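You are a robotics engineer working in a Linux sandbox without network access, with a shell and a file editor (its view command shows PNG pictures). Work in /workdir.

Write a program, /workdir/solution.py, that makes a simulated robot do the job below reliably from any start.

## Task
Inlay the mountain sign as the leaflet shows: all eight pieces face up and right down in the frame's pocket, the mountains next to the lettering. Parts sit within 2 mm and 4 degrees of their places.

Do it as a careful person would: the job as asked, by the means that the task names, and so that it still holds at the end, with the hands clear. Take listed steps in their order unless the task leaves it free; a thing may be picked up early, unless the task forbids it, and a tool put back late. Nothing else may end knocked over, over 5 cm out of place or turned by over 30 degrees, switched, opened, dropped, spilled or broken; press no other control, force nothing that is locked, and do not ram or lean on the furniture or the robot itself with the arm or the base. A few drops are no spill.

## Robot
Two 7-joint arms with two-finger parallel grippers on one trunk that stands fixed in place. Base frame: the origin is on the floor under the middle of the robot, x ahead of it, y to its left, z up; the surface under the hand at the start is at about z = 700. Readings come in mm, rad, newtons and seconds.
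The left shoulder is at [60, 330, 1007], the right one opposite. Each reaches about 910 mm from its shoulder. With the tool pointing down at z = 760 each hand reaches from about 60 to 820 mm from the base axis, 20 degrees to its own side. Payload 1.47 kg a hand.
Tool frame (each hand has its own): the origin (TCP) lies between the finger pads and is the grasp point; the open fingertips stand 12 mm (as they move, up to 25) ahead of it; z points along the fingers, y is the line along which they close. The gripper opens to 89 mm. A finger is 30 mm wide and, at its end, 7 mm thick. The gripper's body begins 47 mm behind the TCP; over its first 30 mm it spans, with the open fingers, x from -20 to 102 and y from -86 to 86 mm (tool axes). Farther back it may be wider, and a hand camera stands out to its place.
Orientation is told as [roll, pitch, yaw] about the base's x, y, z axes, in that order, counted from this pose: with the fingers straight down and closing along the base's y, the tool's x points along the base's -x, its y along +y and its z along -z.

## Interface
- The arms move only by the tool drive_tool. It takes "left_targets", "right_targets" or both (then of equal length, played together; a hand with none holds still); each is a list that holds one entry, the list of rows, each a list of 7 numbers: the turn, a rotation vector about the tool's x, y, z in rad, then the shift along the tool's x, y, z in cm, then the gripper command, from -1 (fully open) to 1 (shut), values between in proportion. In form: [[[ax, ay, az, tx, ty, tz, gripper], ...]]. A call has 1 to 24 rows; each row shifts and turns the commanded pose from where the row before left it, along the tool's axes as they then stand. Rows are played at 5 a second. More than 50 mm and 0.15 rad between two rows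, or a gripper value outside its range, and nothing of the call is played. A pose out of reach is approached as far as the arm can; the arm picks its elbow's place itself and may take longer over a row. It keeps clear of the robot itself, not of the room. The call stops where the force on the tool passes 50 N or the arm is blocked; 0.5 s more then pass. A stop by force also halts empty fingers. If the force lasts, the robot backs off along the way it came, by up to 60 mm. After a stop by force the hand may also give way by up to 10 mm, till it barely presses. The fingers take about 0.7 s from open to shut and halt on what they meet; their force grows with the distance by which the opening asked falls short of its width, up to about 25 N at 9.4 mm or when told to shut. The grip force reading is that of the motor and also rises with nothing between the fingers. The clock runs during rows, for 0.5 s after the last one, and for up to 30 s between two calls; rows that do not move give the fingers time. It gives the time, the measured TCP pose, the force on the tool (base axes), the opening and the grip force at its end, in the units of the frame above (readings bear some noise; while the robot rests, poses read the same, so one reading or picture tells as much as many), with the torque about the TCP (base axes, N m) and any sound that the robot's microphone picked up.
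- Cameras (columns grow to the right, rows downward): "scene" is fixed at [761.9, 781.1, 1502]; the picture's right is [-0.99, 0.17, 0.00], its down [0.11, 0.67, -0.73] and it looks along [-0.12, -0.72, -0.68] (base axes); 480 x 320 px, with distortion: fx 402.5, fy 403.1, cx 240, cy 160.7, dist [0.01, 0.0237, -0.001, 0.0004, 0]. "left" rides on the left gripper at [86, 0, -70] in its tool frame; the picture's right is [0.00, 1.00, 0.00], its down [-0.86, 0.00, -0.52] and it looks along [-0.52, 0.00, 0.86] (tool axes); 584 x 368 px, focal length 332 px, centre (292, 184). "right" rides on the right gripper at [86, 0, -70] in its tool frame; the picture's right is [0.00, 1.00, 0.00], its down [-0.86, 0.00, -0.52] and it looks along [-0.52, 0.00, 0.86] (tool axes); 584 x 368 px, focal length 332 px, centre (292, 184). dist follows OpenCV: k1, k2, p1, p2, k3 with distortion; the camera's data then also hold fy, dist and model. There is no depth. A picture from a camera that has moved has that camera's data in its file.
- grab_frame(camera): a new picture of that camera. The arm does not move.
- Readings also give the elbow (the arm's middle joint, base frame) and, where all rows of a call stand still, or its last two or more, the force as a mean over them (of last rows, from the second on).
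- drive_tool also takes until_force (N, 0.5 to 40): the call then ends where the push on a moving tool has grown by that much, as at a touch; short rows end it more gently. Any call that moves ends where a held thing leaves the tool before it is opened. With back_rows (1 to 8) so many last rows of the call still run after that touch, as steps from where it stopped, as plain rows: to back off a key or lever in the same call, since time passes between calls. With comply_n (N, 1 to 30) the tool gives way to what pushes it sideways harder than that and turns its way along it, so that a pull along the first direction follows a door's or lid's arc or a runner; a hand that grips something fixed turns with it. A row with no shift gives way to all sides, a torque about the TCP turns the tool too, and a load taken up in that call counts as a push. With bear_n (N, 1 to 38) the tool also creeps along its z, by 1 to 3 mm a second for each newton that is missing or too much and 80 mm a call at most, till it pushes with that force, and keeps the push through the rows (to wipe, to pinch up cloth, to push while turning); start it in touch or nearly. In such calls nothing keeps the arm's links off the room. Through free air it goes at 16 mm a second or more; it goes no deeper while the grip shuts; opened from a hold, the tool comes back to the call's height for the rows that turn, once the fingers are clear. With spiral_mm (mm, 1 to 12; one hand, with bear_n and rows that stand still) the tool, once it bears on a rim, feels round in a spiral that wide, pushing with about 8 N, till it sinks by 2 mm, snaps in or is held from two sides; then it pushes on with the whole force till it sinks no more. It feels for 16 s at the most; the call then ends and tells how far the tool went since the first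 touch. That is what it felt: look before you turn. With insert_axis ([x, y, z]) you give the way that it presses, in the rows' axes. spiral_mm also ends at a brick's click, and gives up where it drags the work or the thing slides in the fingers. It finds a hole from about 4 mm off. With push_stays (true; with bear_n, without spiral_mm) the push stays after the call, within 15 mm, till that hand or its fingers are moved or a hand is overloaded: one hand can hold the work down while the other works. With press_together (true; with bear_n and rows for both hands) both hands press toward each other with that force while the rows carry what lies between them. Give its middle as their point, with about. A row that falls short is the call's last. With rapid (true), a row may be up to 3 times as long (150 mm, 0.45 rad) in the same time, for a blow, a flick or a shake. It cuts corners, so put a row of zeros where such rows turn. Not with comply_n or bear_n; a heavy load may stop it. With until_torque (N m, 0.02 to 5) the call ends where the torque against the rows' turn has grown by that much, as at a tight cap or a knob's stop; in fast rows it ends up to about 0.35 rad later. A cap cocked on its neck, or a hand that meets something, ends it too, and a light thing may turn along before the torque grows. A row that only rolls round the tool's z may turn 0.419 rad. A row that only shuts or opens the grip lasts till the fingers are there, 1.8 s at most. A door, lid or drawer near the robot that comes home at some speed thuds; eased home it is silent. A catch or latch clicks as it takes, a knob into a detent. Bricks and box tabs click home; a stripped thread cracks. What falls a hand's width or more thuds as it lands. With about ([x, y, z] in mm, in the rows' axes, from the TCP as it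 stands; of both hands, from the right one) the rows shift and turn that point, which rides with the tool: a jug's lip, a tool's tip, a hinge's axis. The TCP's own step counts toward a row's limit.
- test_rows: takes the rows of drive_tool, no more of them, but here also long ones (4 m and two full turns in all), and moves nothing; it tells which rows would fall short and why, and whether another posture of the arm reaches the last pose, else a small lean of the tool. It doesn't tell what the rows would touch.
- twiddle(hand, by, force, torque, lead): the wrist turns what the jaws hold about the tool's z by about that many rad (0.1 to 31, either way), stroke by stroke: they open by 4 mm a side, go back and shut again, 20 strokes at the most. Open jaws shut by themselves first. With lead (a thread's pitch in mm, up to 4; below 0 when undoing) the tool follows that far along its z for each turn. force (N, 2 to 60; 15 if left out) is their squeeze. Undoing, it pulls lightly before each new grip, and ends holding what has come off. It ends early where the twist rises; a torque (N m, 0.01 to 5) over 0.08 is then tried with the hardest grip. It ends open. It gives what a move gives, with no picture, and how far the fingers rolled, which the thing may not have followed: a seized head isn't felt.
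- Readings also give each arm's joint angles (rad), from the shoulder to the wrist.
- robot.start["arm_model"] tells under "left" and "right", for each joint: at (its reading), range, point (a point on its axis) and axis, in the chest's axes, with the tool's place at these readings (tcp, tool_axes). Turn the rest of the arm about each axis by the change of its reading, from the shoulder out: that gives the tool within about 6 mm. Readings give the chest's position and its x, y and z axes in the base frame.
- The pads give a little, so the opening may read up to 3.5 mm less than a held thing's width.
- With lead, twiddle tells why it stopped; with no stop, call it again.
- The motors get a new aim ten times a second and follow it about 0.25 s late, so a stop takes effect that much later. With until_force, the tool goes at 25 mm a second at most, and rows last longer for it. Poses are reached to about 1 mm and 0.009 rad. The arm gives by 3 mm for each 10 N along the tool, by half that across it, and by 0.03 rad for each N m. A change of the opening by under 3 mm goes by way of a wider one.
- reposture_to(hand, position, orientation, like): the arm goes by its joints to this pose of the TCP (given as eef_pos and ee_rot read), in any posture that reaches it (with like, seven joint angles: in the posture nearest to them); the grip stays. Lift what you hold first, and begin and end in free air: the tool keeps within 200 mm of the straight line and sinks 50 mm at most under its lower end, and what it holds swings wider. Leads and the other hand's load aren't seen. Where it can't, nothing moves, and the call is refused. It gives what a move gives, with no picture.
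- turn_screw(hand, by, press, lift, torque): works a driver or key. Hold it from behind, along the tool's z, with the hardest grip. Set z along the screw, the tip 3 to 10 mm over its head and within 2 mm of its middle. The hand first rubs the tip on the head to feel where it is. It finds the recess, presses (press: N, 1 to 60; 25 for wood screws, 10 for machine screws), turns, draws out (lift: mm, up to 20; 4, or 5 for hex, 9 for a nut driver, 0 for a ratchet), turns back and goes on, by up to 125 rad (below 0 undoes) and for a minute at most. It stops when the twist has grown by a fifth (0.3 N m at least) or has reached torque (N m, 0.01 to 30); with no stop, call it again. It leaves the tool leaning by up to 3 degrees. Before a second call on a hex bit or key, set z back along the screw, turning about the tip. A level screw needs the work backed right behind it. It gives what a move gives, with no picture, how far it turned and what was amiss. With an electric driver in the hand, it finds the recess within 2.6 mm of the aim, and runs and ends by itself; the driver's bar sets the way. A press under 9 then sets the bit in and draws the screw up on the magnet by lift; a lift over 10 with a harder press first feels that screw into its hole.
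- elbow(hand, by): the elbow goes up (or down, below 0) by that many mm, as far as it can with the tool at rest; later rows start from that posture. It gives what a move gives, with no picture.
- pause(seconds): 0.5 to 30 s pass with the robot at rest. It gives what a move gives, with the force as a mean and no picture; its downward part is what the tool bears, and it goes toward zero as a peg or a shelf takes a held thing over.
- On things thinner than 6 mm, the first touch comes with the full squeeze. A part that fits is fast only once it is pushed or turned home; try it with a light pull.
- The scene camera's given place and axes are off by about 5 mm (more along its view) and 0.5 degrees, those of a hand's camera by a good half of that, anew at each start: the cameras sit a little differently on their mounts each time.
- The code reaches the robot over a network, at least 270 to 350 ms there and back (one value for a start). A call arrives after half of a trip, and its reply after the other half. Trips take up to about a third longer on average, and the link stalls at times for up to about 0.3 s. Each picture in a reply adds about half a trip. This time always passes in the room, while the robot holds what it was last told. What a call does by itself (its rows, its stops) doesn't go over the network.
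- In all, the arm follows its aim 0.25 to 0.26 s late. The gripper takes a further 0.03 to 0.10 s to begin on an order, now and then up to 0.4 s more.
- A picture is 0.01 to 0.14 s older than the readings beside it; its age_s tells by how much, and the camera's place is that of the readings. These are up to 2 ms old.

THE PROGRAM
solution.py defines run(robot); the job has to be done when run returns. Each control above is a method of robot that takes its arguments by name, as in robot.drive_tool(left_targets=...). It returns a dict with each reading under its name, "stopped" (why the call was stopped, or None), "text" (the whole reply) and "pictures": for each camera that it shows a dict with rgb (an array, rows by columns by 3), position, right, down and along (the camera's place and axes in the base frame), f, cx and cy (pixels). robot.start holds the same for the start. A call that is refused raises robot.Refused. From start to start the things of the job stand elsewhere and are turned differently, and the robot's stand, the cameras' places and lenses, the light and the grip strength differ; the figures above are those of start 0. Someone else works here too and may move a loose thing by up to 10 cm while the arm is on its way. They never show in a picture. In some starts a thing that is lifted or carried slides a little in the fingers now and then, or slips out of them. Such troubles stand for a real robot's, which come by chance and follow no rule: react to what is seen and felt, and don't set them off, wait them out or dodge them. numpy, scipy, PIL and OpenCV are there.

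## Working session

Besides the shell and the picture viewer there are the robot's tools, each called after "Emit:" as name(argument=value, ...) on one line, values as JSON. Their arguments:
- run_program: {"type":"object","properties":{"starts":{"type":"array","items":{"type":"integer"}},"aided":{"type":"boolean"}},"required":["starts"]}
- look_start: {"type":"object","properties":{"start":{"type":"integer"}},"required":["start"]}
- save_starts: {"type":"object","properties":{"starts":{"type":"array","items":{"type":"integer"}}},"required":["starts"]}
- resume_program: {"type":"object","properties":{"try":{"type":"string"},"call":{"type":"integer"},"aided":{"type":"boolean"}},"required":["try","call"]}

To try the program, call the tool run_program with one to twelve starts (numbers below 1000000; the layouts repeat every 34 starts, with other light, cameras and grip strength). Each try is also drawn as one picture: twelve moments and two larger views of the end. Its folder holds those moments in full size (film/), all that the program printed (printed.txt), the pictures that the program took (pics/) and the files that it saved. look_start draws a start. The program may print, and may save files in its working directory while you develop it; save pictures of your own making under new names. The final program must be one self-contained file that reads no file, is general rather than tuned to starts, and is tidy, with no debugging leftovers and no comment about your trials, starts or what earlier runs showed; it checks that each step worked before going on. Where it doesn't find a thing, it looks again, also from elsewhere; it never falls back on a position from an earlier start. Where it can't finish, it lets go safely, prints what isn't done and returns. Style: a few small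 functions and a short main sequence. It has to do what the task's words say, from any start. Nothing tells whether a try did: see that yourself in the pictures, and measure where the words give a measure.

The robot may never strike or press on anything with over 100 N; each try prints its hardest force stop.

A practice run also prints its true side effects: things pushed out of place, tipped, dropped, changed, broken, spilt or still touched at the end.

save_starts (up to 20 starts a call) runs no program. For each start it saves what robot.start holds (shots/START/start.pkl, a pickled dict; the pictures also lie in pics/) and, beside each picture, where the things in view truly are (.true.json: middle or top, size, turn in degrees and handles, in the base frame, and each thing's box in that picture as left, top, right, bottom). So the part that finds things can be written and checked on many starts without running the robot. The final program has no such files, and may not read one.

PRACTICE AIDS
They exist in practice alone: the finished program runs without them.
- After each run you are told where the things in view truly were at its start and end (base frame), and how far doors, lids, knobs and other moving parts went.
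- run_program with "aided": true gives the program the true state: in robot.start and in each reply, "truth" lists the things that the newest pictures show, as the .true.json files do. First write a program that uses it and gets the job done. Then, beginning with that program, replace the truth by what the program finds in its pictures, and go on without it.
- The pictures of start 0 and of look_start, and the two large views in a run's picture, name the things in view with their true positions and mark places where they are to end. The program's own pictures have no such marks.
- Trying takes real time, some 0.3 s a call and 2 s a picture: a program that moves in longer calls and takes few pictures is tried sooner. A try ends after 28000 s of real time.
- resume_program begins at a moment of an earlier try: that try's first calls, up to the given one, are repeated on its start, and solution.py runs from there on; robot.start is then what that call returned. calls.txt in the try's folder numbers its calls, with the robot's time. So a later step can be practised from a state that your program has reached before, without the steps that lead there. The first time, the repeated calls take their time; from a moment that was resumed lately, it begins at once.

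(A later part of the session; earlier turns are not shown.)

```bash
cd /workdir && cat src/d_plan.py
```

```text
# ---------------------------------------------------------------- planning

PINCH, DEEP = 6.0, 12.0             # how far below a piece's face the fingertips grip
WIDTH = STRIP - 2 * KERF
LIFT = 33.0                         # pieces are carried low, just clear of the others


class Bench:
    """What is known of the work place, and which arm is at work."""

    def __init__(self, robot):
        self.arms = [Arm(robot, "left"), Arm(robot, "right")]
        self.frame = Frame()
        self.pieces = [Piece(strip, sky) for sky in (False, True) for strip in range(4)]
        self.others = np.zeros((0, 3))      # points on everything else that stands up
        self.ground = []                    # places where things were seen to lie on the table
        self.failed = []                    # poses of the hand at which a grasp went wrong
        self.active = self.plan = None
        self.surveyed = False
        self.refresh()

    @property
    def inlaid(self):
        return [piece for piece in self.pieces if piece.inlaid]

    @property
    def level(self):
        """The table's height."""
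        return TABLE if self.frame.pose is None else self.frame.pose[2, 3]

    def refresh(self, without=None):
        """Gather the points that the hand has to keep clear of, each with a margin."""
        for piece in self.inlaid:
            piece.pose = self.frame.pose @ piece.slot
        things = [t for t in [self.frame, *self.pieces] if t.pose is not None and t is not without]
        known = np.concatenate([np.zeros((0, 3))] + [apply(t.pose, t.skin) for t in things])
        self.points = np.r_[known, self.others]
        self.margins = np.r_[np.zeros(len(known)), np.clip((self.others[:, 2] - TABLE) / 30, 0, 3)]
        self.tree = cKDTree(self.points)
        self.relief = Relief(things, self.level)

    def clearance(self, arm, pose, gap, load=None, above=0.0):
        """Free distance round the hand, its forearm and its load (points in tool axes)."""
        boxes = hand_boxes(gap)
        up = pose[2, :3] * [1, 0, 1] - [0, abs(pose[2, 1]), 0]
        heights = np.minimum(boxes[:, 0] * up, boxes[:, 1] * up).sum(1) + pose[2, 3] - TABLE
        _, _, wrist, forearm = arm.posture(pose)
        links = wrist - np.outer([0, 70, 140, 210], forearm)
        free = min(30.0, 10 * (heights[:2].min() - 1), heights[2:].min() - 5,
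                   self.tree.query(links, distance_upper_bound=99)[0].min() - 68)
        if load is not None:
            distance, index = self.tree.query(apply(pose, load))
            ease = np.where(self.points[index, 2] < TABLE + 42, 3, 1)
            free = min(free, (ease * (distance - 3)).min(), apply(pose, load)[:, 2].min() - TABLE)
        local = apply(inverse(pose), self.points)
        local[:, 1] = np.abs(local[:, 1])
        near = ((local > boxes[:, 0].min(0) - 30) & (local < boxes[:, 1].max(0) + 30)).all(axis=1)
        near &= self.points[:, 2] > above
        if near.any():
            free = min(free, (box_distance(boxes, local[near]) - self.margins[near]).min())
        return free

    def crowding(self, arm, pose, gap):
        """A cost for having the hand near something tall."""
        return max(0, 20 - self.clearance(arm, pose, gap, above=TABLE + 42)) / 10


def raised(arm, pose, height):
    """The pose lifted to a height, and drawn toward the shoulder as far as the arm needs."""
    pose = shift(z=max(0, height - pose[2, 3])) @ pose
    inward = unit((arm.shoulder - pose[:3, 3]) * [1, 1, 0])
    for _ in range(40):
        if arm.posture(pose)[0] < FULL_STRETCH:
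            break
        pose = shift(*inward * 8) @ pose
    return pose


def detours(arm, start, end):
    """Lists of stops between two poses: straight, then ever higher and farther drawn back."""
    yield [start, end]
    low = max(start[2, 3], end[2, 3])
    for height in np.unique(np.minimum(low + np.r_[0, 10, 25:400:35], HIGH)):
        for back in ((0, 0), (70, 0), (0, 70), (140, 0), (0, 140), (140, 140)):
            stops = [pose @ shift(z=-by) for pose, by in zip((start, end), back)]
            if max(pose[2, 3] for pose in stops) <= height + 70:
                yield [start, *(raised(arm, pose, height) for pose in stops), end]


def route(bench, arm, start, roll, end, gap, load=None):
    """The lowest clear way between two poses as a list of poses, and whether even that is tight."""
    wanted = min([18] + [bench.clearance(arm, p, gap, load) for p in (start, end)]) - 2
    best, aligned = (-np.inf, None), arm.posture(start)[3] @ start[:3, 2]
    for stops in detours(arm, start, end):
        path, angle, free = [], roll, wanted
        for a, b in zip(stops, stops[1:]):
            if np.abs(a - b).max() > 1e-3:
                leg, angle = arm.line(a, angle, b, step=40.0 if load is None else 30.0)
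                path += leg
        for pose in path:
            if arm.posture(pose)[3] @ pose[:3, 2] > max(0.96, aligned):
                free = -np.inf              # the wrist would turn over
            if free > best[0]:
                free = min(free, bench.clearance(arm, pose, gap, load))
        if free == wanted:
            return path or [end], False
        best = max(best, (free, path), key=lambda way: way[0])
    return best[1], best[0] < min(wanted, 2) - 1


def sidesteps(arm, pose):
    """Three poses a little apart, for seeing in depth."""
    right, down = (pose @ arm.mount)[:3, :2].T
    outward = pose[:3, 3] - arm.shoulder
    return [shift(*65 * step) @ pose
            for step in (np.zeros(3), down * np.sign(down[2]), right * -np.sign(right @ outward))]


def stations(bench, view, count=7):
    """High poses of a hand from which the space round the frame is best seen, taken together."""
    arm, view, middle = view.arm, copy.copy(view), bench.frame.pose[:3, 3]
    space = np.mgrid[-360:361:60, -360:361:60, 0:281:140].reshape(3, -1).T
    space = space[np.hypot(*space[:, :2].T) < 385] + middle
    poses, merits = [], []
    for x, y, azimuth, lean in itertools.product(range(-400, 1, 100), range(-300, 301, 100),
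                                                 np.arange(12) * np.pi / 6, (-0.3, 0.1, 0.45, 0.75)):
        steps = sidesteps(arm, shift(middle[0] + x, middle[1] + y, HIGH) @ tool(azimuth, lean))
        if not all(arm.reaches(pose, EASY_STRETCH - 30) for pose in steps):
            continue
        sight = space - (steps[0] @ arm.mount)[:3, 3]
        distance = np.linalg.norm(sight, axis=1)
        merit = np.minimum(1, 450 / distance) * (distance > 220)
        merit *= np.where(space[:, 2] > middle[2], 1, -1.5 * sight[:, 2] / distance)
        for view.hand in steps:
            merit *= view.shows(view.project(np.eye(4), space), 12)
        poses.append(steps[0])
        merits.append(merit)
    chosen = []
    for _ in range(count):
        covered = np.max([np.zeros(len(space))] + [merits[k] for k in chosen], axis=0)
        chosen.append(np.maximum(merits, covered).sum(1).argmax())
    return sorted((poses[k] for k in chosen), key=lambda pose: arm.posture(pose)[1] * -np.sign(arm.roll))


def viewpoints(bench, arm, target, distance, roll=None, lean=0.0, lowest=TABLE + 60):
    """Hand poses with the camera aimed at a point, those near this roll and lean first."""
    roll, found = arm.roll if roll is None else roll, []
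    for azimuth, extra in itertools.product(np.radians(np.arange(0, 360, 15)),
                                            (0, -0.2, 0.2, -0.4, 0.4)):
        pose = tool(azimuth, lean + extra)
        pose = shift(*target - apply(pose @ arm.mount, np.array([0, 0, distance]))) @ pose
        if arm.reaches(pose, EASY_STRETCH - 15) and pose[2, 3] > lowest:
            found.append((abs(arm.posture(pose)[1] - roll) + 5 * abs(extra), pose))
    return (pose for _, pose in sorted(found, key=lambda f: f[0])
            if bench.clearance(arm, pose, OPEN) > 25)


def touching(bench, arm, point):
    """The handiest clear pose of the hand with the shut fingertips on a point."""
    found = []
    for azimuth, lean in itertools.product(np.arange(16) * np.pi / 8, (0, 0.15, -0.15, 0.3, -0.3)):
        pose = tool(heading(bench.frame.pose) + azimuth, lean)
        tip = np.array([12 * np.sign(lean), 0, fingertip(SHUT)])
        pose = shift(*point - apply(pose, tip) + [0, 0, 3 * np.sin(abs(lean))]) @ pose
        if arm.reaches(pose, EASY_STRETCH + 5) and arm.reaches(shift(z=40) @ pose, FULL_STRETCH):
            found.append((abs(arm.posture(pose)[1] - arm.roll) + 4 * abs(lean), pose))
    for _, pose in sorted(found, key=lambda f: f[0]):
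        if bench.clearance(arm, pose, SHUT, above=point[2] + 3) > 2:
            return pose
    raise Trouble("no room for the fingertips")


def pad_points(width, azimuth, lean, depth):
    """Tool pose that puts the pads' lowest corner so deep under z = 0, and the pad under z = 0."""
    pad = np.mgrid[-15:15.1:1.0, 0:1, -30:0.1:0.5].reshape(3, -1).T + [0, 0, fingertip(width)]
    pose = tool(azimuth, lean)
    pad = apply(pose, pad)
    rise = -depth - pad[:, 2].min()
    return shift(z=rise) @ pose, pad[pad[:, 2] + rise < 0]


def pinch(piece, azimuth, lean):
    """Tool pose in a piece's axes for a grip on the top of its two parallel sides.

    The fingers then fit over the neighbours: they stay short of the piece's underside by more
    than the pocket is shallower than it, and beside a sky piece they stay behind the peaks.
    """
    pose, pad = pad_points(WIDTH, azimuth, lean, PINCH)
    ys = np.sort(piece.outline[:, 1])
    if piece.sky:
        along = ys[1] + 4 - pad_points(WIDTH, azimuth, lean, DEEP)[1][:, 1].min()
    else:
        along = min(0, ys[2] - 14) - pad[:, 1].mean()
    across = (piece.outline[:, 0].min() + piece.outline[:, 0].max()) / 2
    return shift(across, along, piece.height) @ pose


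def jaws(piece):
    """Lines along which a piece can be squeezed: direction, middle, its depth, width and strain."""
    half = piece.height / 2
    yield np.array([0, 0, 1.0]), np.array([0, 0, half]), DEEP + 7, piece.height, 0.0
    square = [np.arctan2(*(b - a)[::-1]) % np.pi for a, b, _ in sides(piece.outline)]
    for azimuth in np.unique(np.round(np.r_[square, np.arange(24) * np.pi / 24], 5)):
        along, across = apply(turn(z=-azimuth), at_height(piece.outline, 0)).T[:2]
        width = np.ptp(across)
        one, other = along[across < across.min() + 0.01], along[across > across.max() - 0.01]
        low, high = max(one.min(), other.min()), min(one.max(), other.max())
        if low - high < 0.25 * width and width < OPEN - 9:
            strain = 0.4 * (4 - len(one) - len(other)) + 4 * max(0, low - high) / width
            spots = [((low + high) / 2, 0)]
            if high - low > 16:             # parallel sides: also at either end, and by the very top
                spots = itertools.product((np.clip(0, low + 8, high - 8), low + 2, high - 2),
                                          (0, DEEP - PINCH))
            for spot, higher in spots:
                middle = apply(turn(z=azimuth), np.array([spot, across.min() + width / 2, half]))
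                yield (turn(z=azimuth)[:3, 1], middle, half + higher, width,
                       strain + abs(spot) / 25 + higher / 4)


def holds(piece):
    """Deep grips from above on a piece as it lies: the tool's pose in its axes, width and strain."""
    up = piece.pose[2, :3]
    for line, middle, depth, width, strain in jaws(piece):
        steep = line @ up
        if abs(steep) < 0.7:
            top, axes = unit(up - steep * line), np.eye(4)
            axes[:3] = np.c_[np.cross(line, top), line, top, middle + depth * top]
            for flip, lean in itertools.product((0, np.pi), np.radians(np.arange(-45, 46, 5))):
                pose, pad = pad_points(width, flip, lean, DEEP + 4 * abs(lean))
                yield (axes @ shift(*-pad[:, :2].mean(0)) @ pose, width,
                       strain + 2 * abs(lean) + 2 * abs(steep))


def attitudes(piece):
    """How a piece may be let go, and the cost: flat, leaning to fall face up, on a side, as it is."""
    yield np.eye(4), 0.0
    for angle, cost, least in ((0.7, 3.0, 0.3), (np.pi / 2, 6.0, 2.0)):
        if slant(piece.pose) > least:
            yield from ((turn(-angle * y, angle * x), cost) for _, _, (x, y) in sides(piece.outline))
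    if slant(piece.pose) > 1.2:
        yield turn(*rotvec(piece.pose)), 12.0


class Plan:
    """One pick and place: the tool's pose in the piece's axes, and where the piece is to go."""

    def __init__(self, arm, grasp, width, cost, limit, goal=None):
        self.arm, self.grasp, self.width, self.cost, self.limit = arm, grasp, width, cost, limit
        self.goal = goal                    # a pose on the table, or None for its slot
        self.gap = self.origin = None       # the fingers' opening, and where the piece was taken


def hover(pose):
    """Where the hand waits before a grasp: back along the fingers, with the piece in view."""
    return pose @ shift(z=-60)


def lifted(pose):
    """Where the hand carries a piece that it takes up or lays down at this pose."""
    return pose @ shift(z=LIFT / pose[2, 2])


def overhead(arm, pose):
    """Where the hand comes down from to reach this pose over the frame."""
    return raised(arm, pose, pose[2, 3] + LIFT)


def room_to_grasp(bench, plan, place):
    """The best opening of the fingers for a piece at a place, and the clearance with it."""
    pose, best = place @ plan.grasp, (-np.inf, None)
    if not (plan.arm.reaches(pose, plan.limit) and plan.arm.reaches(hover(pose), plan.limit)):
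        return best
    if any(np.less(apart(pose, other), (8, 0.12)).all() for other in bench.failed):
        return best
    for spare in (9.0, 6.0, 3.5):
        gap = min(OPEN, plan.width + 2 * spare)
        free = (gap - plan.width) / 2 - 1
        for back in (0, 30, 60):
            if free > max(best[0], 0):
                free = min(free, bench.clearance(plan.arm, pose @ shift(z=-back), gap))
        best = max(best, (free, gap))
        if not -7 < free < 5:
            break
    return best


def slot_plans(bench, piece):
    """Pinches with which an arm can put a piece into its slot, the most comfortable first."""
    plans = []
    for arm, azimuth, lean in itertools.product(bench.arms, (np.pi / 2, -np.pi / 2),
                                                np.radians(np.arange(-20, 21, 4))):
        grasp = pinch(piece, azimuth, lean)
        pose = bench.frame.pose @ piece.slot @ grasp
        if not (arm.reaches(pose, EASY_STRETCH + 5) and arm.reaches(shift(z=40) @ pose, FULL_STRETCH)):
            continue
        crowding = bench.crowding(arm, pose, WIDTH + 10)
        if crowding < 1.6:
            cost = (12 * lean ** 2 + 2 * abs(lean) + max(0, arm.posture(pose)[0] - 600) / 50
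                    + crowding + 0.4 * (arm is not bench.active) + 0.3 * (not arm.calibrated))
            plans.append(Plan(arm, grasp, WIDTH, cost, EASY_STRETCH + 5))
    return sorted(plans, key=lambda p: p.cost)


def direct_plans(bench, piece):
    """Ways to take a piece from where it lies straight into its slot."""
    plans, possible = [], slot_plans(bench, piece) if slant(piece.pose) < 0.05 else []
    for plan in possible:
        if plan.cost > possible[0].cost + 1.5:
            break
        free, plan.gap = room_to_grasp(bench, plan, piece.pose)
        if free >= 2:
            rolls = [plan.arm.posture(place @ plan.grasp)[1]
                     for place in (piece.pose, bench.frame.pose @ piece.slot)]
            extra = (max(0, 5 - free) / 5 + 0.1 * abs(rolls[0] - rolls[1])
                     + bench.crowding(plan.arm, piece.pose @ plan.grasp, plan.gap))
            plans.append((plan.cost + extra, plan))
    return [plan for _, plan in sorted(plans, key=lambda p: p[0])]


def astray(bench, spot):
    """How far a spot lies outside the part of the table on which the things were found."""
    hull = cv2.convexHull(np.array(bench.ground, np.float32))
    return max(0, -cv2.pointPolygonTest(hull, tuple(map(float, spot)), True))


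def free_spots(bench):
    """Points of that part of the table, the roomiest first."""
    (x0, y0), (x1, y1) = np.min(bench.ground, axis=0), np.max(bench.ground, axis=0)
    spots = np.array([spot for spot in np.mgrid[x0:x1:12, y0:y1:12].reshape(2, -1).T
                      if astray(bench, spot) < 5])
    room = cKDTree(bench.points[:, :2]).query(spots)[0]
    chosen = []
    for spot in spots[np.argsort(-room)][:(room > 30).sum()]:
        if all(np.linalg.norm(spot - other) > 30 for other in chosen):
            chosen.append(spot)
    return chosen[:12]


def resting_place(bench, piece, plan):
    """Where a piece held by this plan can be laid so that it can be inlaid from there."""
    onward, best = slot_plans(bench, piece)[:8], (np.inf, None)
    ground = cKDTree(bench.points[:, :2])
    for (attitude, effort), spot, extra in itertools.product(
            attitudes(piece), free_spots(bench), (0, -0.5, 0.5, -1, 1, -2, 2, np.pi)):
        flat = shift(*spot, bench.level) @ turn(z=heading(bench.frame.pose) + extra)
        place = flat @ shift(z=-apply(attitude, piece.corners)[:, 2].min()) @ attitude
        margin = ground.query(apply(flat, piece.skin)[:, :2])[0].min()
        cost = effort + 0.3 * abs(extra) + max(0, 25 - margin) / 15
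        if margin < 8 or cost >= best[0] or room_to_grasp(bench, plan, place)[0] < 4:
            continue
        then = next((p for p in onward if room_to_grasp(bench, p, flat)[0] >= 4), None)
        cost += then.cost - onward[0].cost if then else 5
        best = min(best, (cost, place), key=lambda b: b[0])
    return best[1]


def fetch_plans(bench, piece):
    """Ways to bring a piece from an awkward place to a better one on the table."""
    plans = []
    for arm, (grasp, width, strain) in itertools.product(bench.arms, list(holds(piece))):
        effort = min((cost for attitude, cost in attitudes(piece) if (attitude @ grasp)[2, 2] < -0.62),
                     default=np.inf)
        plan = Plan(arm, grasp, width, strain + effort, FULL_STRETCH)
        free, plan.gap = room_to_grasp(bench, plan, piece.pose)
        if free > 0 and effort < np.inf:
            plan.cost += (max(0, 6 - free) / 2 + 0.3 * (arm is not bench.active)
                          + bench.crowding(arm, piece.pose @ grasp, plan.gap) / 2
                          + max(0, arm.posture(piece.pose @ grasp)[0] - 615) / 30)
            plans.append(plan)
    for plan in sorted(plans, key=lambda p: p.cost)[:15]:
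        plan.goal = resting_place(bench, piece, plan)
        if plan.goal is not None:
            yield plan


def way_out(bench, piece):
    """The short slide that leaves a piece with the most room round it."""
    body = apply(piece.pose, piece.shell)
    walls = cKDTree(bench.points[bench.points[:, 2] > body[:, 2].min() + 3, :2])
    middle, best = body.mean(0)[:2], (0, np.zeros(2))
    for angle in np.arange(16) * np.pi / 8:
        before = 0
        for step in np.outer(np.arange(0, 41, 5), [np.cos(angle), np.sin(angle)]):
            distance = walls.query(body[:, :2] + step, distance_upper_bound=30)[0].clip(0, 30)
            room = distance.mean() + distance.min()
            if room < before - 0.5 or astray(bench, middle + step) > max(10, astray(bench, middle)):
                break
            best, before = max(best, (room, step), key=lambda b: b[0]), max(before, room)
    return best[1]
```

```bash
cd /workdir && cut -c1-200 runs/025_start0/printed.txt | sed -n 250,420p | grep -v "   at \|rank"
```

```text
[415 857s] located blue sky piece 2 2.71 0.79 <403.6 -67.5 717.4 az -91.2 z -0.03,-0.02> <67.4 -224.7 4.8 az 29.2 z 0.03,-0.01>
[415 857s] found blue sky piece 4 0.86 <492.5 12.0 699.6 yaw -143.1 tilt -0.0,0.0>
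[415 857s] PLAN blue sky piece 2 left 7.46 39.70 57.70 <-2.1 -6.3 -13.5 yaw 90.0 tilt -38.0,0.0> <402.9 -66.6 718.6 az 148.3 z -0.01,0.04>
[421 888s]   gentle 2.50 3.40
[422 890s] gripped 39.50 39.70 <0.8 0.7 -0.2 yaw 0.0 tilt 0.1,0.3> [-1.70 -1.30 0.70]
[424 892s]   watch blue sky piece 2 0.89 <0.2 0.1 0.0 yaw -0.0 tilt -0.0,-0.0>
[428 908s] laid <0.4 -0.2 0.8 yaw 0.3 tilt 0.2,-0.4>
[433 916s] frame [0.88 0.00 0.00] <589.9 -119.1 699.6 yaw -120.5 tilt -0.0,-0.0>
[443 931s] located blue sky piece 2 2.85 0.87 <403.2 -66.0 716.3 az 149.0 z 0.02,0.02> <66.9 -226.6 3.7 az -90.6 z -0.02,0.01>
[443 931s] found blue sky piece 3 0.94 <659.5 35.9 699.6 yaw -125.8 tilt -0.0,0.0>
[443 931s] found blue sky piece 4 0.93 <493.4 12.2 699.6 yaw -142.9 tilt -0.0,-0.0>
[443 931s] PLAN blue sky piece 2 left 7.42 39.70 57.70 <-2.1 -6.2 -13.6 yaw 90.0 tilt -37.9,0.0> <402.9 -66.6 718.3 az -0.1 z -0.01,-0.02>
[447 958s]   gentle 2.00 4.10
[448 960s] gripped 39.70 39.70 <0.8 0.2 -0.7 yaw 0.1 tilt 0.2,0.2> [0.50 0.90 0.30]
[450 962s]   watch blue sky piece 2 0.89 <0.3 0.4 -0.0 yaw -0.0 tilt 0.0,0.0>
[455 980s] laid <-0.5 -1.0 2.2 yaw 0.3 tilt 0.4,0.1>
[460 987s] frame [0.79 0.00 0.00] <588.8 -119.5 699.6 yaw -120.5 tilt 0.0,0.0>
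[469 1001s] located blue sky piece 2 2.82 0.86 <403.8 -67.8 716.9 az -0.6 z -0.02,-0.01> <67.2 -224.5 4.4 az 119.9 z 0.02,-0.01>
[469 1001s] found blue sky piece 4 0.88 <492.7 12.1 699.6 yaw -143.0 tilt -0.0,0.0>
[469 1001s] found blue sky piece 3 0.73 <658.5 35.9 699.6 yaw -125.4 tilt -0.0,0.0>
Looking again: the blue sky piece 2 cannot be brought to a handy place.
[472 1014s] frame [0.80 0.00 0.00] <589.3 -119.3 699.6 yaw -120.5 tilt 0.0,-0.0>
[481 1028s] located blue sky piece 2 2.81 0.90 <403.7 -67.9 717.1 az -0.4 z -0.02,-0.01> <67.7 -224.8 4.5 az 120.0 z 0.02,-0.01>
[481 1028s] found blue sky piece 4 0.88 <492.6 12.1 699.6 yaw -143.1 tilt -0.0,0.0>
[481 1028s] PLAN blue sky piece 2 left 7.45 39.70 57.70 <-2.1 -5.9 -13.7 yaw 90.0 tilt -37.2,0.0> <402.9 -66.6 718.3 az -92.2 z -0.01,0.02>
[486 1052s]   gentle 2.40 4.20
[487 1054s] gripped 39.20 39.70 <0.2 0.1 0.1 yaw 0.1 tilt 0.2,-0.4> [-0.20 0.60 -0.40]
[489 1056s]   watch blue sky piece 2 1.00 <0.4 0.4 0.0 yaw -0.0 tilt -0.0,-0.0>
[492 1068s] laid <-0.0 0.7 1.2 yaw -0.3 tilt 0.0,-0.0>
[497 1076s] frame [0.86 0.00 0.00] <589.2 -119.3 699.6 yaw -120.4 tilt 0.0,0.0>
[506 1090s] located blue sky piece 2 2.78 0.84 <403.4 -66.8 717.4 az -92.3 z -0.02,-0.02> <66.8 -225.6 4.8 az 28.1 z 0.03,-0.00>
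[506 1090s] found blue sky piece 4 0.87 <492.5 12.2 699.6 yaw -143.2 tilt 0.0,0.0>
[506 1090s] PLAN blue sky piece 2 left 7.46 39.70 57.70 <-2.1 -6.1 -13.6 yaw 90.0 tilt -37.6,0.0> <402.9 -66.6 718.4 az 147.3 z -0.01,0.03>
[513 1122s]   gentle 2.00 3.60
[514 1123s] gripped 39.70 39.70 <-0.2 -0.1 -0.0 yaw 0.1 tilt -0.1,0.2> [-0.30 -1.10 -0.30]
[516 1126s]   watch blue sky piece 2 0.94 <0.9 0.5 0.0 yaw -0.0 tilt -0.0,-0.0>
[520 1141s] laid <0.2 0.5 -4.4 yaw 0.1 tilt -0.2,0.2>
[525 1148s] frame [0.89 0.31 0.00] <589.9 -119.3 699.6 yaw -120.5 tilt 0.0,-0.0>
[534 1162s] located blue sky piece 2 2.82 0.88 <402.8 -66.9 716.8 az 147.2 z 0.02,0.01> <67.8 -226.6 4.3 az -92.3 z -0.01,0.01>
[534 1162s] found blue sky piece 4 0.93 <493.6 12.1 699.6 yaw -142.9 tilt -0.0,0.0>
[534 1162s] found blue sky piece 3 0.93 <660.3 35.9 699.6 yaw -125.8 tilt -0.0,0.0>
[534 1162s] PLAN blue sky piece 2 left 7.43 39.70 57.70 <-2.1 -6.0 -13.6 yaw 90.0 tilt -37.5,0.0> <402.9 -66.6 718.2 az -1.9 z -0.01,-0.01>
[540 1191s]   gentle 1.90 4.00
[541 1192s] gripped 39.60 39.70 <0.1 0.0 -0.2 yaw -0.0 tilt 0.2,-0.1> [0.40 0.40 -0.10]
[543 1195s]   watch blue sky piece 2 0.94 <0.5 -0.1 0.0 yaw 0.0 tilt -0.0,-0.0>
[548 1212s] laid <-0.5 -0.8 1.4 yaw -0.0 tilt -0.0,-0.1>
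[553 1219s] frame [0.83 0.00 0.00] <589.1 -119.6 699.6 yaw -120.5 tilt 0.0,0.0>
[562 1233s] located blue sky piece 2 2.78 0.86 <404.0 -67.8 716.8 az -2.1 z -0.02,-0.01> <67.2 -224.6 4.2 az 118.4 z 0.02,-0.01>
[562 1233s] found blue sky piece 4 0.88 <492.6 12.2 699.6 yaw -143.0 tilt 0.0,0.0>
[562 1233s] found blue sky piece 3 0.74 <658.4 35.9 699.6 yaw -125.8 tilt -0.0,0.0>
[562 1233s] PLAN blue sky piece 2 left 7.45 39.70 57.70 <-2.1 -5.8 -13.7 yaw 90.0 tilt -37.1,0.0> <402.9 -66.6 718.2 az -93.9 z -0.01,0.02>
[567 1260s]   gentle 1.80 4.10
[568 1261s] gripped 39.50 39.70 <0.1 -0.1 -0.4 yaw 0.2 tilt -0.0,0.1> [0.20 -0.10 0.40]
[570 1264s]   watch blue sky piece 2 1.00 <0.6 0.3 0.0 yaw 0.0 tilt -0.0,-0.0>
[573 1275s] laid <0.3 -0.1 1.6 yaw -0.3 tilt 0.3,-0.1>
[578 1283s] frame [0.86 0.00 0.00] <588.9 -119.3 699.6 yaw -120.5 tilt 0.0,0.0>
[587 1297s] located blue sky piece 2 2.77 0.83 <402.6 -66.6 717.0 az -94.0 z -0.02,-0.02> <66.9 -226.1 4.4 az 26.5 z 0.03,-0.01>
[587 1297s] found blue sky piece 4 0.86 <492.5 12.2 699.6 yaw -143.2 tilt 0.0,0.0>
[587 1297s] PLAN blue sky piece 2 left 7.46 39.70 57.70 <-2.1 -6.2 -13.6 yaw 90.0 tilt -37.8,0.0> <402.9 -66.6 718.5 az 145.6 z -0.01,0.03>
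[594 1329s]   gentle 2.30 4.40
[595 1330s] gripped 40.00 39.70 <0.4 0.7 0.3 yaw 0.1 tilt 0.1,0.0> [-0.10 -0.40 -0.30]
[597 1333s]   watch blue sky piece 2 0.89 <0.1 0.4 0.0 yaw -0.0 tilt -0.0,-0.0>
[601 1349s] laid <0.7 0.2 1.3 yaw 0.1 tilt -0.2,-0.0>
[606 1357s] frame [0.89 0.00 0.00] <589.9 -118.9 699.6 yaw -120.5 tilt 0.0,-0.0>
[615 1370s] located blue sky piece 2 2.94 0.96 <402.3 -66.9 717.0 az 145.9 z 0.02,0.01> <68.2 -226.9 4.4 az -93.6 z -0.01,0.01>
[615 1370s] found blue sky piece 3 0.93 <659.4 36.1 699.6 yaw -125.9 tilt -0.0,0.0>
[615 1370s] found blue sky piece 4 0.93 <493.4 12.3 699.6 yaw -142.8 tilt -0.0,-0.0>
Looking again: the blue sky piece 2 cannot be brought to a handy place.
[618 1385s] frame [0.88 0.00 0.00] <589.8 -119.2 699.6 yaw -120.4 tilt 0.0,-0.0>
[627 1399s] located blue sky piece 2 2.77 0.83 <402.2 -66.8 716.5 az 145.4 z 0.02,0.00> <67.8 -227.0 3.9 az -94.2 z -0.01,0.01>
[627 1399s] found blue sky piece 3 0.94 <659.2 36.1 699.6 yaw -125.6 tilt -0.0,0.0>
[627 1399s] found blue sky piece 4 0.92 <493.4 12.3 699.6 yaw -142.9 tilt -0.0,-0.0>
[627 1399s] PLAN blue sky piece 2 left 7.43 39.70 57.70 <-2.1 -6.0 -13.6 yaw 90.0 tilt -37.4,0.0> <402.9 -66.6 718.1 az -3.7 z -0.01,-0.01>
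[632 1427s]   gentle 2.00 3.80
[633 1428s] gripped 39.70 39.70 <0.2 -0.5 0.1 yaw 0.1 tilt -0.4,-0.3> [-0.10 1.10 1.20]
[635 1431s]   watch blue sky piece 2 0.94 <1.0 0.3 0.0 yaw 0.0 tilt -0.0,-0.0>
  STOP stopped in row 9 (left hand): the held thing left the tool; the commanded pose is now the measured one
Looking again: the blue sky piece 2 slipped out of the fingers.
```

```bash
cd /workdir && cat src/e_job.py src/f_work.py
```

```text
# ---------------------------------------------------------------- looking round

def way_to(bench, arm, pose):
    if arm.load is None:
        return route(bench, arm, arm.pose, arm.roll, pose, arm.gap)
    load = apply(inverse(arm.load.grasp), arm.load.shell)
    return route(bench, arm, arm.pose, arm.roll, pose, arm.read("finger_gap"), load)


def travel(bench, arm, pose):
    """Go to a pose, feeling the way if it is tight."""
    path, tight = way_to(bench, arm, pose)
    if path is None:
        raise Trouble(f"no way for the {arm.side} arm")
    arm.follow(path, **{"until_force": 1.5 * TOUCH} if tight else {})
    arm.raise_elbow()


def try_travel(bench, arm, pose):
    """Go to a pose if there is a clear way and the robot says that it gets through."""
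    path, tight = way_to(bench, arm, pose)
    if tight or not arm.can_follow([path]):
        return False
    arm.follow(path)
    arm.raise_elbow()
    return True


def rise(bench, arm):
    if arm.pose[2, 3] < HIGH - 10:
        travel(bench, arm, raised(arm, arm.pose, HIGH))


def park(bench, arm):
    """Take a hand up and back to its shoulder, out of the other's way."""
    place = shift(arm.shoulder[0] + 250, arm.shoulder[1] * 1.05, HIGH + 10)
    poses = [place @ tool(azimuth) for azimuth in np.radians(np.arange(0, 360, 10))]
    pose = min(filter(arm.reaches, poses), key=lambda p: abs(arm.posture(p)[1] - arm.roll))
    if arm.twisted:
        top = raised(arm, arm.pose, HIGH)
        arm.drive(way_to(bench, arm, top)[0] or glide(arm.pose, top))
        if arm.pose[2, 3] < HIGH - 40:
            raise Trouble(f"the {arm.side} arm does not come up")
        arm.unwind(pose)
    elif apart(arm.pose, place)[0] > 30:
        if not bench.surveyed:
            rise(bench, arm)
        travel(bench, arm, pose)


def use(bench, arm):
    if bench.active is not arm:
        park(bench, next(other for other in bench.arms if other is not arm))
        bench.active = arm
    arm.raise_elbow()
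    if arm.twisted:
        park(bench, arm)
    if not bench.surveyed:
        rise(bench, arm)


def look_at(bench, arm, target, distance, unlike=(), **wishes):
    """A view of a point from the first new viewpoint that the arm gets to, in a list."""
    poses = (pose for pose in viewpoints(bench, arm, target, distance, **wishes)
             if all(apart(pose @ arm.mount, view.camera)[0] > 70 for view in unlike))
    if any(try_travel(bench, arm, pose) for pose in itertools.islice(poses, 0, 30, 2)):
        return [arm.look()]
    return []


def nearest_arm(bench, point):
    return min(bench.arms, key=lambda arm: np.linalg.norm(point - arm.shoulder))


def find_frame(bench, views):
    """Look for the frame in these views, then from high over the rest of the table."""
    sweep = iter([(550, 150), (550, -150), (550, 400), (700, 0), (400, 0), (550, -400)])
    spread = FLAT if bench.surveyed else LEVEL
    while True:
        found = [s for view in views for s in sightings(bench.frame, [view], bench.level, spread)]
        score, pose = max(found, key=lambda s: s[0], default=(0, None))
        log("frame", [round(s[0], 2) for s in found], pose)
        if score > 0.65 - 0.01 * len(bench.inlaid):
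            bench.frame.pose = pose
            return bench.refresh()
        spot = next(sweep, None)
        if spot is None:
            raise Trouble("the frame is not in sight")
        target = np.array([*spot, TABLE])
        use(bench, nearest_arm(bench, target))
        bench.active.gap = OPEN
        views = look_at(bench, bench.active, target, 480, lowest=HIGH - 10)


def circle(bench, arm, target, distance):
    """Up to three near views of a point from different sides."""
    views, side = [], np.sign(arm.roll)
    for roll, lean, share in ((0.9, -0.2, 1.0), (1.8, 0.15, 1.0), (2.5, -0.3, 1.1)):
        views += look_at(bench, arm, target, distance * share, views, roll=side * roll, lean=lean)
    return views


def touch(bench, arm, point, above):
    """Feel down onto a point with the shut fingertips. Returns how much higher they stop."""
    pose = touching(bench, arm, point)
    arm.gap = SHUT
    travel(bench, arm, shift(z=above) @ pose)
    arm.feel(shift(z=-9) @ pose, TOUCH, step=2.0)
    log("touched", arm.pose[2, 3] - pose[2, 3], arm.read("wrist_force"), arm.reading["stopped"])
    return arm.pose[2, 3] - pose[2, 3]


def calibrate(bench, arm, views=()):
    """Find how the camera sits on the hand, from near views of the frame and a touch on it."""
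    frame, reaches = bench.frame, (16, 8, 4, 3, 2, 2)
    arm.gap = SHUT
    near = circle(bench, arm, apply(frame.pose, np.array([0, 0, RIM])), 240)
    if len(near) < 2:
        raise Trouble(f"the {arm.side} hand gets no good look at the frame")
    views = [view.behind(bench.inlaid) for view in [*views, *near]]
    pose, support = fit(frame, frame.pose, views, FLAT if bench.surveyed else LEVEL, reaches, mount=True)
    log("mount", support, pose)
    if support < 0.6:
        arm.mount = arm.given_mount
        raise Trouble("the frame does not look the same from all sides")
    frame.pose = pose
    bench.refresh()
    if not bench.surveyed:
        height = touch(bench, arm, apply(pose, np.array([0, -64, RIM])), 20)
        arm.move(overhead(arm, arm.pose))
        if abs(height) > 5:
            raise Trouble("the frame does not feel as high as it looks")
        frame.pose, support = fit(frame, shift(z=height) @ pose, views, FLAT, reaches, mount=True)
    log("calibrated", arm.side, support, inverse(arm.given_mount) @ arm.mount, frame.pose)
    arm.calibrated = True
    return near


def ready(bench, arm):
    use(bench, arm)
    if not arm.calibrated:
        calibrate(bench, arm)


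def find_pieces(bench, views, seen=()):
    """Give each other loose piece that lies flat in view the best sighting that is left for it."""
    seen = list(seen)
    found = [(score, piece, pose) for piece in bench.pieces if not piece.inlaid and piece not in seen
             for score, pose in sightings(piece, views, bench.level, FLAT)]
    for score, piece, pose in sorted(found, key=lambda f: -f[0]):
        taken = any(apart(pose, other.pose)[0] < 25 for other in seen + bench.inlaid)
        moved = piece.pose is not None and apart(pose, piece.pose)[0] > 15
        if score > (0.84 if moved else 0.72) and piece not in seen and not taken:
            log("found", piece.name, score, pose)
            bench.ground += [pose[:2, 3]] * (piece.pose is None)
            piece.pose = pose
            seen.append(piece)
    own = [apply(t.pose, t.skin) for t in [bench.frame, *seen]]
    bench.others = bench.others[cKDTree(np.concatenate(own)).query(bench.others)[0] > 15]
    bench.refresh()


def note_obstacles(bench, scans, clouds):
    """Keep the stereo points that stand over the table, in company, and that other views confirm."""
    views, rows = [scan[0] for scan in scans], []
    for view, cloud in zip(views, clouds):
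        points = apply(view.camera, cloud)
        points = points[(points[:, 2] > bench.level + 10) & (points[:, 2] < HIGH - 35)]
        rows.append(np.c_[points, witnessed(points, [other for other in views if other is not view])])
    rows = np.concatenate(rows)
    rows = rows[np.unique(np.round(rows[:, :3] / 4), axis=0, return_index=True)[1]]
    points, tree = rows[:, :3], cKDTree(rows[:, :3])
    company, shown, confirmed = np.array([(len(near), *rows[near, 3:].sum(0))
                                          for near in tree.query_ball_point(points, 20)]).reshape(-1, 3).T
    adrift = (points[:, 2] > TABLE + 120) & (tree.query_ball_point(points, 100, return_length=True) < 60)
    own = cKDTree(apply(bench.frame.pose, bench.frame.skin)).query(points)[0] < 15
    bench.others = points[(company >= 12) & (confirmed >= 0.75 * shown) & ~adrift & ~own]
    bench.refresh()


def survey(bench):
    """Find the frame, the pieces and whatever else stands near them."""
    find_frame(bench, [arm.look() for arm in bench.arms])
    arm = nearest_arm(bench, bench.frame.pose[:3, 3])
    arm.gap = OPEN
    use(bench, arm)
    scans = [[arm.look() for step in sidesteps(arm, pose) if try_travel(bench, arm, step)]
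             for pose in stations(bench, arm.look())]
    scans = [scan for scan in scans if len(scan) == 3]
    if len(scans) < 4:
        raise Trouble("too few viewpoints")
    views = [scan[0] for scan in scans]
    arm.white = table_white(np.concatenate([view.rgb for view in views]))
    clouds = [stereo(scan[0], scan[1:]) for scan in scans]
    find_frame(bench, views)
    note_obstacles(bench, scans, clouds)
    near = calibrate(bench, arm, views)
    note_obstacles(bench, scans, clouds)
    bench.ground.append(bench.frame.pose[:2, 3])
    find_pieces(bench, views + near)
    bench.surveyed = True


def overview(bench, distance):
    """Find the frame again. Returns the view that was taken of its last place, in a list."""
    bench.refresh()
    use(bench, bench.active)
    bench.active.gap = OPEN
    views = look_at(bench, bench.active, bench.frame.pose[:3, 3], distance)
    find_frame(bench, views)
    return views


def search(bench, piece, spot):
    """Look closely round a spot. Returns whether the piece lies there."""
    target = np.r_[spot[:2], bench.level + RIM]
    arms = [arm for arm in (bench.active, *bench.arms) if list(viewpoints(bench, arm, target, 280))]
    if not arms:
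        return False
    ready(bench, arms[0])
    arms[0].gap = OPEN
    views = circle(bench, arms[0], target, 280)
    if not views:
        return False
    guesses = [pose for _, pose in sightings(piece, views, bench.level, FLAT)[:2]]
    guesses += [bench.frame.pose @ piece.slot] * (not piece.pressed)
    bench.refresh(without=piece)
    merit, support, pose = locate(piece, [view.among(bench.relief) for view in views],
                                  spot[:2], bench.level, guesses)
    log("located", piece.name, merit, support, pose, None if pose is None else inverse(bench.frame.pose @ piece.slot) @ pose)
    found = bool(merit > 1.85 and support > 0.55)
    if found:
        piece.pose = pose
    find_pieces(bench, views, [piece] * found)
    return found


def seek(bench, piece):
    """Find the frame again, then a piece: where it was last, and else all round the frame."""
    overview(bench, 380)
    spots = [apply(bench.frame.pose, 210 * np.array([np.cos(angle), np.sin(angle), 0]))
             for angle in np.arange(6) * np.pi / 3 - np.pi / 2]
    spots.insert(0, bench.frame.pose[:3, 3])
    for spot in spots if piece.pose is None else [piece.pose[:3, 3], *spots]:
        last = piece.pose
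        if search(bench, piece, spot) or (piece.pose is not last and search(bench, piece, piece.pose[:3, 3])):
            return
    raise Trouble(f"the {piece.name} is not in sight")


# ---------------------------------------------------------------- handling the pieces

# Offsets from each piece's slot along the frame's x and y: where it comes down beside its
# neighbours, and where it enters the pocket after easing them aside.
WAYS_IN = {False: [((1.5, 1.5), (1.2, 1.2)), ((8.0, 1.5), (-0.5, 1.5)),
                   ((8.0, 1.5), (-0.7, 1.5)), ((8.0, 1.5), (-1.0, 1.5))],
           True: [((-5.0, 4.0), (0.9, -0.7)), ((4.0, 7.0), (0.3, -1.1)),
                  ((3.5, 7.0), (0.0, -1.1)), ((5.0, 3.5), (-0.6, -0.6))]}
SNUG = (-0.5, -0.6)                                     # where a mountain is let go
HELD = np.array([1, 1, 0.2, 0.01, 0.003, 0.003])        # spreads of a piece that sits fast
SLID = np.array([10, 1, 6, 0.01, 0.3, 0.01])            # and of one that slides, in tool axes


def track(thing, pose, view, spread):
    """The pose of a thing that is where it is expected, or nearly so."""
    fits = [fit(thing, pose, [view], spread, (4, 3, 2))]
    if fits[0][1] < 0.8:
        fits.append(fit(thing, pose, [view], spread, (24, 12, 6, 4, 3, 2)))
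    found, support = max(fits, key=lambda f: f[1] + 0.08 * (f is fits[0]))
    log("  track", thing.name, [f[1] for f in fits], inverse(pose) @ found)
    if support < (0.45 if apart(fits[0][0], fits[-1][0])[0] < 0.5 else 0.6):
        raise Trouble(f"the {thing.name} is not where it was")
    return found


def watch(arm):
    """See how the piece sits in the fingers. Returns the view."""
    view, piece = arm.look(), arm.load
    expected = view.hand @ inverse(piece.grasp)
    pose, support = fit(piece, expected, [view], HELD, (4, 3, 2))
    log("  watch", piece.name, support, inverse(expected) @ pose)
    if support < 0.75:
        slid, other = fit(piece, expected, [view], SLID, (24, 12, 6, 4, 3, 2), axes=piece.grasp)
        moved = np.abs(view.project(slid, piece.corners) - view.project(pose, piece.corners)).max()
        log("  slid?", other, moved, inverse(expected) @ slid)
        if other > support + 0.15 and moved > 4:
            pose, support = slid, other
    if support < 0.35:
        raise Trouble(f"the {piece.name} sits badly in the fingers")
    piece.pose, piece.grasp = pose, inverse(pose) @ view.hand
    return view


def feasible(bench, piece, plan):
    """Whether there is a way through all poses of a plan, and the robot says that it gets through."""
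    arm, take = plan.arm, piece.pose @ plan.grasp
    leave = (bench.frame.pose @ piece.slot if plan.goal is None else plan.goal) @ plan.grasp
    arrive = overhead(arm, leave) if plan.goal is None else lifted(leave)
    come, tight = route(bench, arm, arm.pose, arm.roll, hover(take), plan.gap)
    if not tight:
        carry, tight = route(bench, arm, lifted(take), arm.posture(take)[1], arrive, plan.width,
                             apply(inverse(plan.grasp), piece.shell))
    return not tight and arm.can_follow([come, [take], [lifted(take), *carry], [leave]])


def choose_plan(bench, piece):
    bench.refresh(without=piece)
    for plan in itertools.chain(direct_plans(bench, piece)[:6], fetch_plans(bench, piece)):
        bench.refresh()
        ready(bench, plan.arm)
        bench.refresh(without=piece)
        log("PLAN", piece.name, plan.arm.side, plan.cost, plan.width, plan.gap, plan.grasp, plan.goal)
        if feasible(bench, piece, plan):
            return plan
    return None


def pick(bench, piece, plan):
    def aim():
        if slant(piece.pose) < 0.01:
            piece.pose = track(piece, piece.pose, arm.look().among(bench.relief), FLAT)
        return piece.pose @ plan.grasp

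    arm = plan.arm
    arm.gap = plan.gap
    travel(bench, arm, hover(piece.pose @ plan.grasp))
    pose = aim()
    if arm.feel(pose, TOUCH) and arm.feel(pose, TOUCH):
        log("met", inverse(pose) @ arm.pose, arm.read("wrist_force"))
        bench.failed.append(pose)
        arm.move(hover(pose))
        raise Trouble(f"the fingers met something beside the {piece.name}")
    pose = aim()                        # shutting on a piece that has moved would fling it away
    arm.settle(pose)
    held = arm.close_on(plan.width)
    plan.origin, piece.grasp = piece.pose, inverse(piece.pose) @ arm.pose
    log("gripped", arm.read("finger_gap"), plan.width, inverse(plan.grasp) @ piece.grasp, arm.read("wrist_force"))
    if not held or arm.pose[2, 3] > pose[2, 3] + 1.5:
        bench.failed.append(pose)
        arm.grip(plan.gap)
        arm.move(hover(pose))
        raise Trouble(f"the fingers missed the {piece.name}")
    arm.load, piece.pressed = piece, False
    clear = shift(z=10 if piece.pose[2, 3] > bench.level + 5 else 2) @ pose
    arm.follow(glide(arm.pose, clear, step=12) + glide(clear, lifted(clear), step=12))
    watch(arm)


def lay(bench, plan, place):
    """Set the held piece down on the table and let go of it."""
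    arm, piece = plan.arm, plan.arm.load
    pose = place @ piece.grasp
    travel(bench, arm, lifted(pose))
    if not arm.feel(shift(z=6) @ pose, TOUCH):
        arm.feel(shift(z=-4) @ pose, TOUCH, step=1.0)
    log("laid", inverse(place) @ arm.pose @ inverse(piece.grasp))
    if arm.pose[2, 3] > pose[2, 3] + 12:
        arm.move(hover(pose))
        bench.others = np.r_[bench.others, apply(place, piece.face[::5] * [1, 1, 0.6])]
        raise Trouble(f"something lies where the {piece.name} was to be laid")
    piece.pose = place
    arm.grip(plan.gap)
    arm.move(hover(arm.pose))


def put_aside(bench, plan):
    """Lay the held piece down wherever there is room."""
    piece = plan.arm.load
    bench.refresh(without=piece)
    place = resting_place(bench, piece, plan)
    lay(bench, plan, plan.origin if place is None else place)


def insert(bench, arm):
    """Start the held piece into its slot and let go of it there."""
    def hand(offset, height):
        """The hand's pose with the piece's underside so high over the frame's face."""
        return bench.frame.pose @ shift(*offset, RIM - FLOOR + height) @ piece.slot @ piece.grasp

    def look():
        view = watch(arm).behind([piece, *bench.inlaid])
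        bench.frame.pose = track(bench.frame, bench.frame.pose, view, SETTLED)
        bench.refresh(without=piece)

    def where():
        return inverse(hand((0, 0), 0) @ inverse(piece.grasp)) @ arm.pose @ inverse(piece.grasp), arm.lowest - face, arm.read("wrist_force"), bool(arm.reading["stopped"])

    piece = arm.load
    # The fingertips come down as far as the left neighbour's face, if there is one.
    face = bench.level + FLOOR + piece.height - (0 if piece.strip else PINCH - 2)
    beside, first = np.array(WAYS_IN[piece.sky][piece.strip])
    x, y = 1.2 * unit(first - beside)
    travel(bench, arm, overhead(arm, hand(beside, FLOOR - RIM)))
    for aim in first + [(0, 0), (x, y), (x - y, y + x), (x + y, y - x)]:
        look()
        arm.move(hand(beside, 20))
        arm.settle(hand(beside, 20))
        if arm.feel(shift(z=-17) @ arm.pose, TOUCH, step=3.0):
            beside = 1.7 * beside
        else:
            look()
            arm.feel(hand(aim, 2), 2 * TOUCH, step=1.5)
            arm.settle(hand(aim, 2))
            log("aimed", *where())
            arm.feel(shift(z=face - 1.5 - arm.lowest) @ arm.pose, 1.5 * TOUCH, step=1.0)
        log("entered", *where())
        if arm.lowest < face + 0.7 or arm.pose[2, 3] < hand(aim, -2)[2, 3]:
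            step = (0, 0) if piece.sky else hand(SNUG, 0)[:2, 3] - arm.pose[:2, 3]
            arm.feel(shift(*step, float(arm.read("wrist_force")[2] > 3)) @ arm.pose, TOUCH, step=1.0)
            log("rested", *where())
            piece.pose = bench.frame.pose @ piece.slot
            arm.grip(WIDTH + 7)
            return arm.move(shift(z=14) @ arm.pose)
        arm.move(shift(z=hand(aim, 22)[2, 3] - arm.pose[2, 3]) @ arm.pose)
    raise Trouble(f"the {piece.name} does not go into its slot")


def drag(arm, step):
    """Slide what lies under the fingertips along, bearing lightly on it."""
    arm.drive(glide(arm.pose, shift(*step) @ arm.pose, step=2.0), rest=3, bear_n=TOUCH)


def press(bench, arm, piece):
    """Push a piece home with the shut fingertips, and feel that it is right down."""
    spot, slot = np.array([0, 4 * piece.sky, piece.height]), bench.frame.pose @ piece.slot
    bench.refresh(without=piece)
    start, home = apply(piece.pose, spot), apply(slot, spot)
    height = touch(bench, arm, start, 16) + start[2] - home[2]
    off = np.linalg.norm((home - start)[:2])
    slide = height > -1.5 and off > (1 if height > 1.5 else 2.5)
    if slide:
        drag(arm, (home - start)[:2] * (1 + 1 / off))
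        log("slid", height, arm.lowest - home[2], arm.read("wrist_force"))
    piece.pressed, piece.inlaid = True, abs(height) < 1.5 and not slide
    arm.move(overhead(arm, arm.pose))
    if not piece.inlaid:
        raise Trouble(f"the {piece.name} is not seen to be right home")


def nudge(bench, piece):
    """Drag a piece that the fingers cannot get round to where there is more room."""
    body = apply(piece.pose, piece.shell)
    middle = body.mean(0)
    middle[2] = body[np.hypot(*(body - middle)[:, :2].T) < 12, 2].max()
    arm = nearest_arm(bench, middle)
    ready(bench, arm)
    bench.refresh(without=piece)
    step = way_out(bench, piece)
    log("nudge", piece.name, step)
    if abs(touch(bench, arm, middle, 16)) < 8:
        drag(arm, step)
        piece.pose = shift(*step) @ piece.pose
    arm.move(overhead(arm, arm.pose))
    seek(bench, piece)


def advance(bench, piece):
    """Inlay a piece, or first bring it to a place from where that can be done."""
    distance, angle = apart(piece.pose, bench.frame.pose @ piece.slot)
    if distance < (2.5 if piece.pressed else 9) and angle < 0.3:
        return press(bench, bench.active, piece)
    bench.plan = plan = choose_plan(bench, piece)
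    if plan is None:
        return nudge(bench, piece)
    pick(bench, piece, plan)
    if plan.goal is None:
        insert(bench, plan.arm)
        press(bench, plan.arm, piece)
    else:
        lay(bench, plan, plan.goal)
        if slant(plan.goal) > 0.05:
            seek(bench, piece)


def inspect(bench):
    """Look at the sign, and take back the tick from each piece that does not show in its slot."""
    views = overview(bench, 300)
    for piece in bench.inlaid:
        bench.refresh(without=piece)
        for view in views:
            pose, support = fit(piece, piece.pose, [view.among(bench.relief)], FLAT, (4, 3, 2))
            colour = sample(view.masks[piece.colour], view.project(pose, piece.face)).mean()
            log("inspect", piece.name, support, colour, inverse(piece.pose) @ pose)
            piece.inlaid = support > 0.4 and colour > 0.6 and apart(pose, piece.pose)[0] < 4
        piece.pressed = False


def free_hand(bench):
    """Draw the working hand back, and lay down what it holds."""
    for arm in bench.arms:
        if arm.pose[2, 3] < bench.level + 90:
            arm.feel(raised(arm, arm.pose @ shift(z=-20), arm.pose[2, 3] + 30), 3 * TOUCH)
        if arm.load:
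            put_aside(bench, bench.plan)


def recover(bench, piece):
    free_hand(bench)
    seek(bench, piece)


def persist(robot, step, remedy, tries):
    """Call step until it returns without trouble, with the remedy in between."""
    for attempt in range(tries):
        try:
            if attempt:
                remedy()
            return step()
        except (Trouble, robot.Refused) as trouble:
            print(f"Looking again: {trouble}.")
    raise Trouble("too many tries")


def inlay(bench, piece):
    if piece.pose is None:
        raise Trouble(f"the {piece.name} has not been seen yet")
    for _ in range(5):
        if not piece.inlaid:
            advance(bench, piece)
    if not piece.inlaid:
        raise Trouble(f"the {piece.name} cannot be brought to a handy place")


def inlay_all(robot, bench):
    for piece in bench.pieces:
        persist(robot, lambda: inlay(bench, piece), lambda: recover(bench, piece), 10)


def withdraw(bench):
    free_hand(bench)
    bench.refresh()
    if bench.active:
        park(bench, bench.active)


def run(robot):
    bench = Bench(robot)
    try:
        persist(robot, lambda: survey(bench), lambda: free_hand(bench), 3)
        inlay_all(robot, bench)
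        persist(robot, lambda: inspect(bench), lambda: free_hand(bench), 3)
        inlay_all(robot, bench)
    except Trouble as trouble:
        print(f"Giving up: {trouble}.")
    try:
        persist(robot, lambda: withdraw(bench), lambda: None, 3)
    except Trouble:
        print("Not done: the hand could not be drawn back.")
    for piece in bench.pieces:
        if not piece.inlaid:
            print(f"Not done: the {piece.name} is not inlaid.")
```

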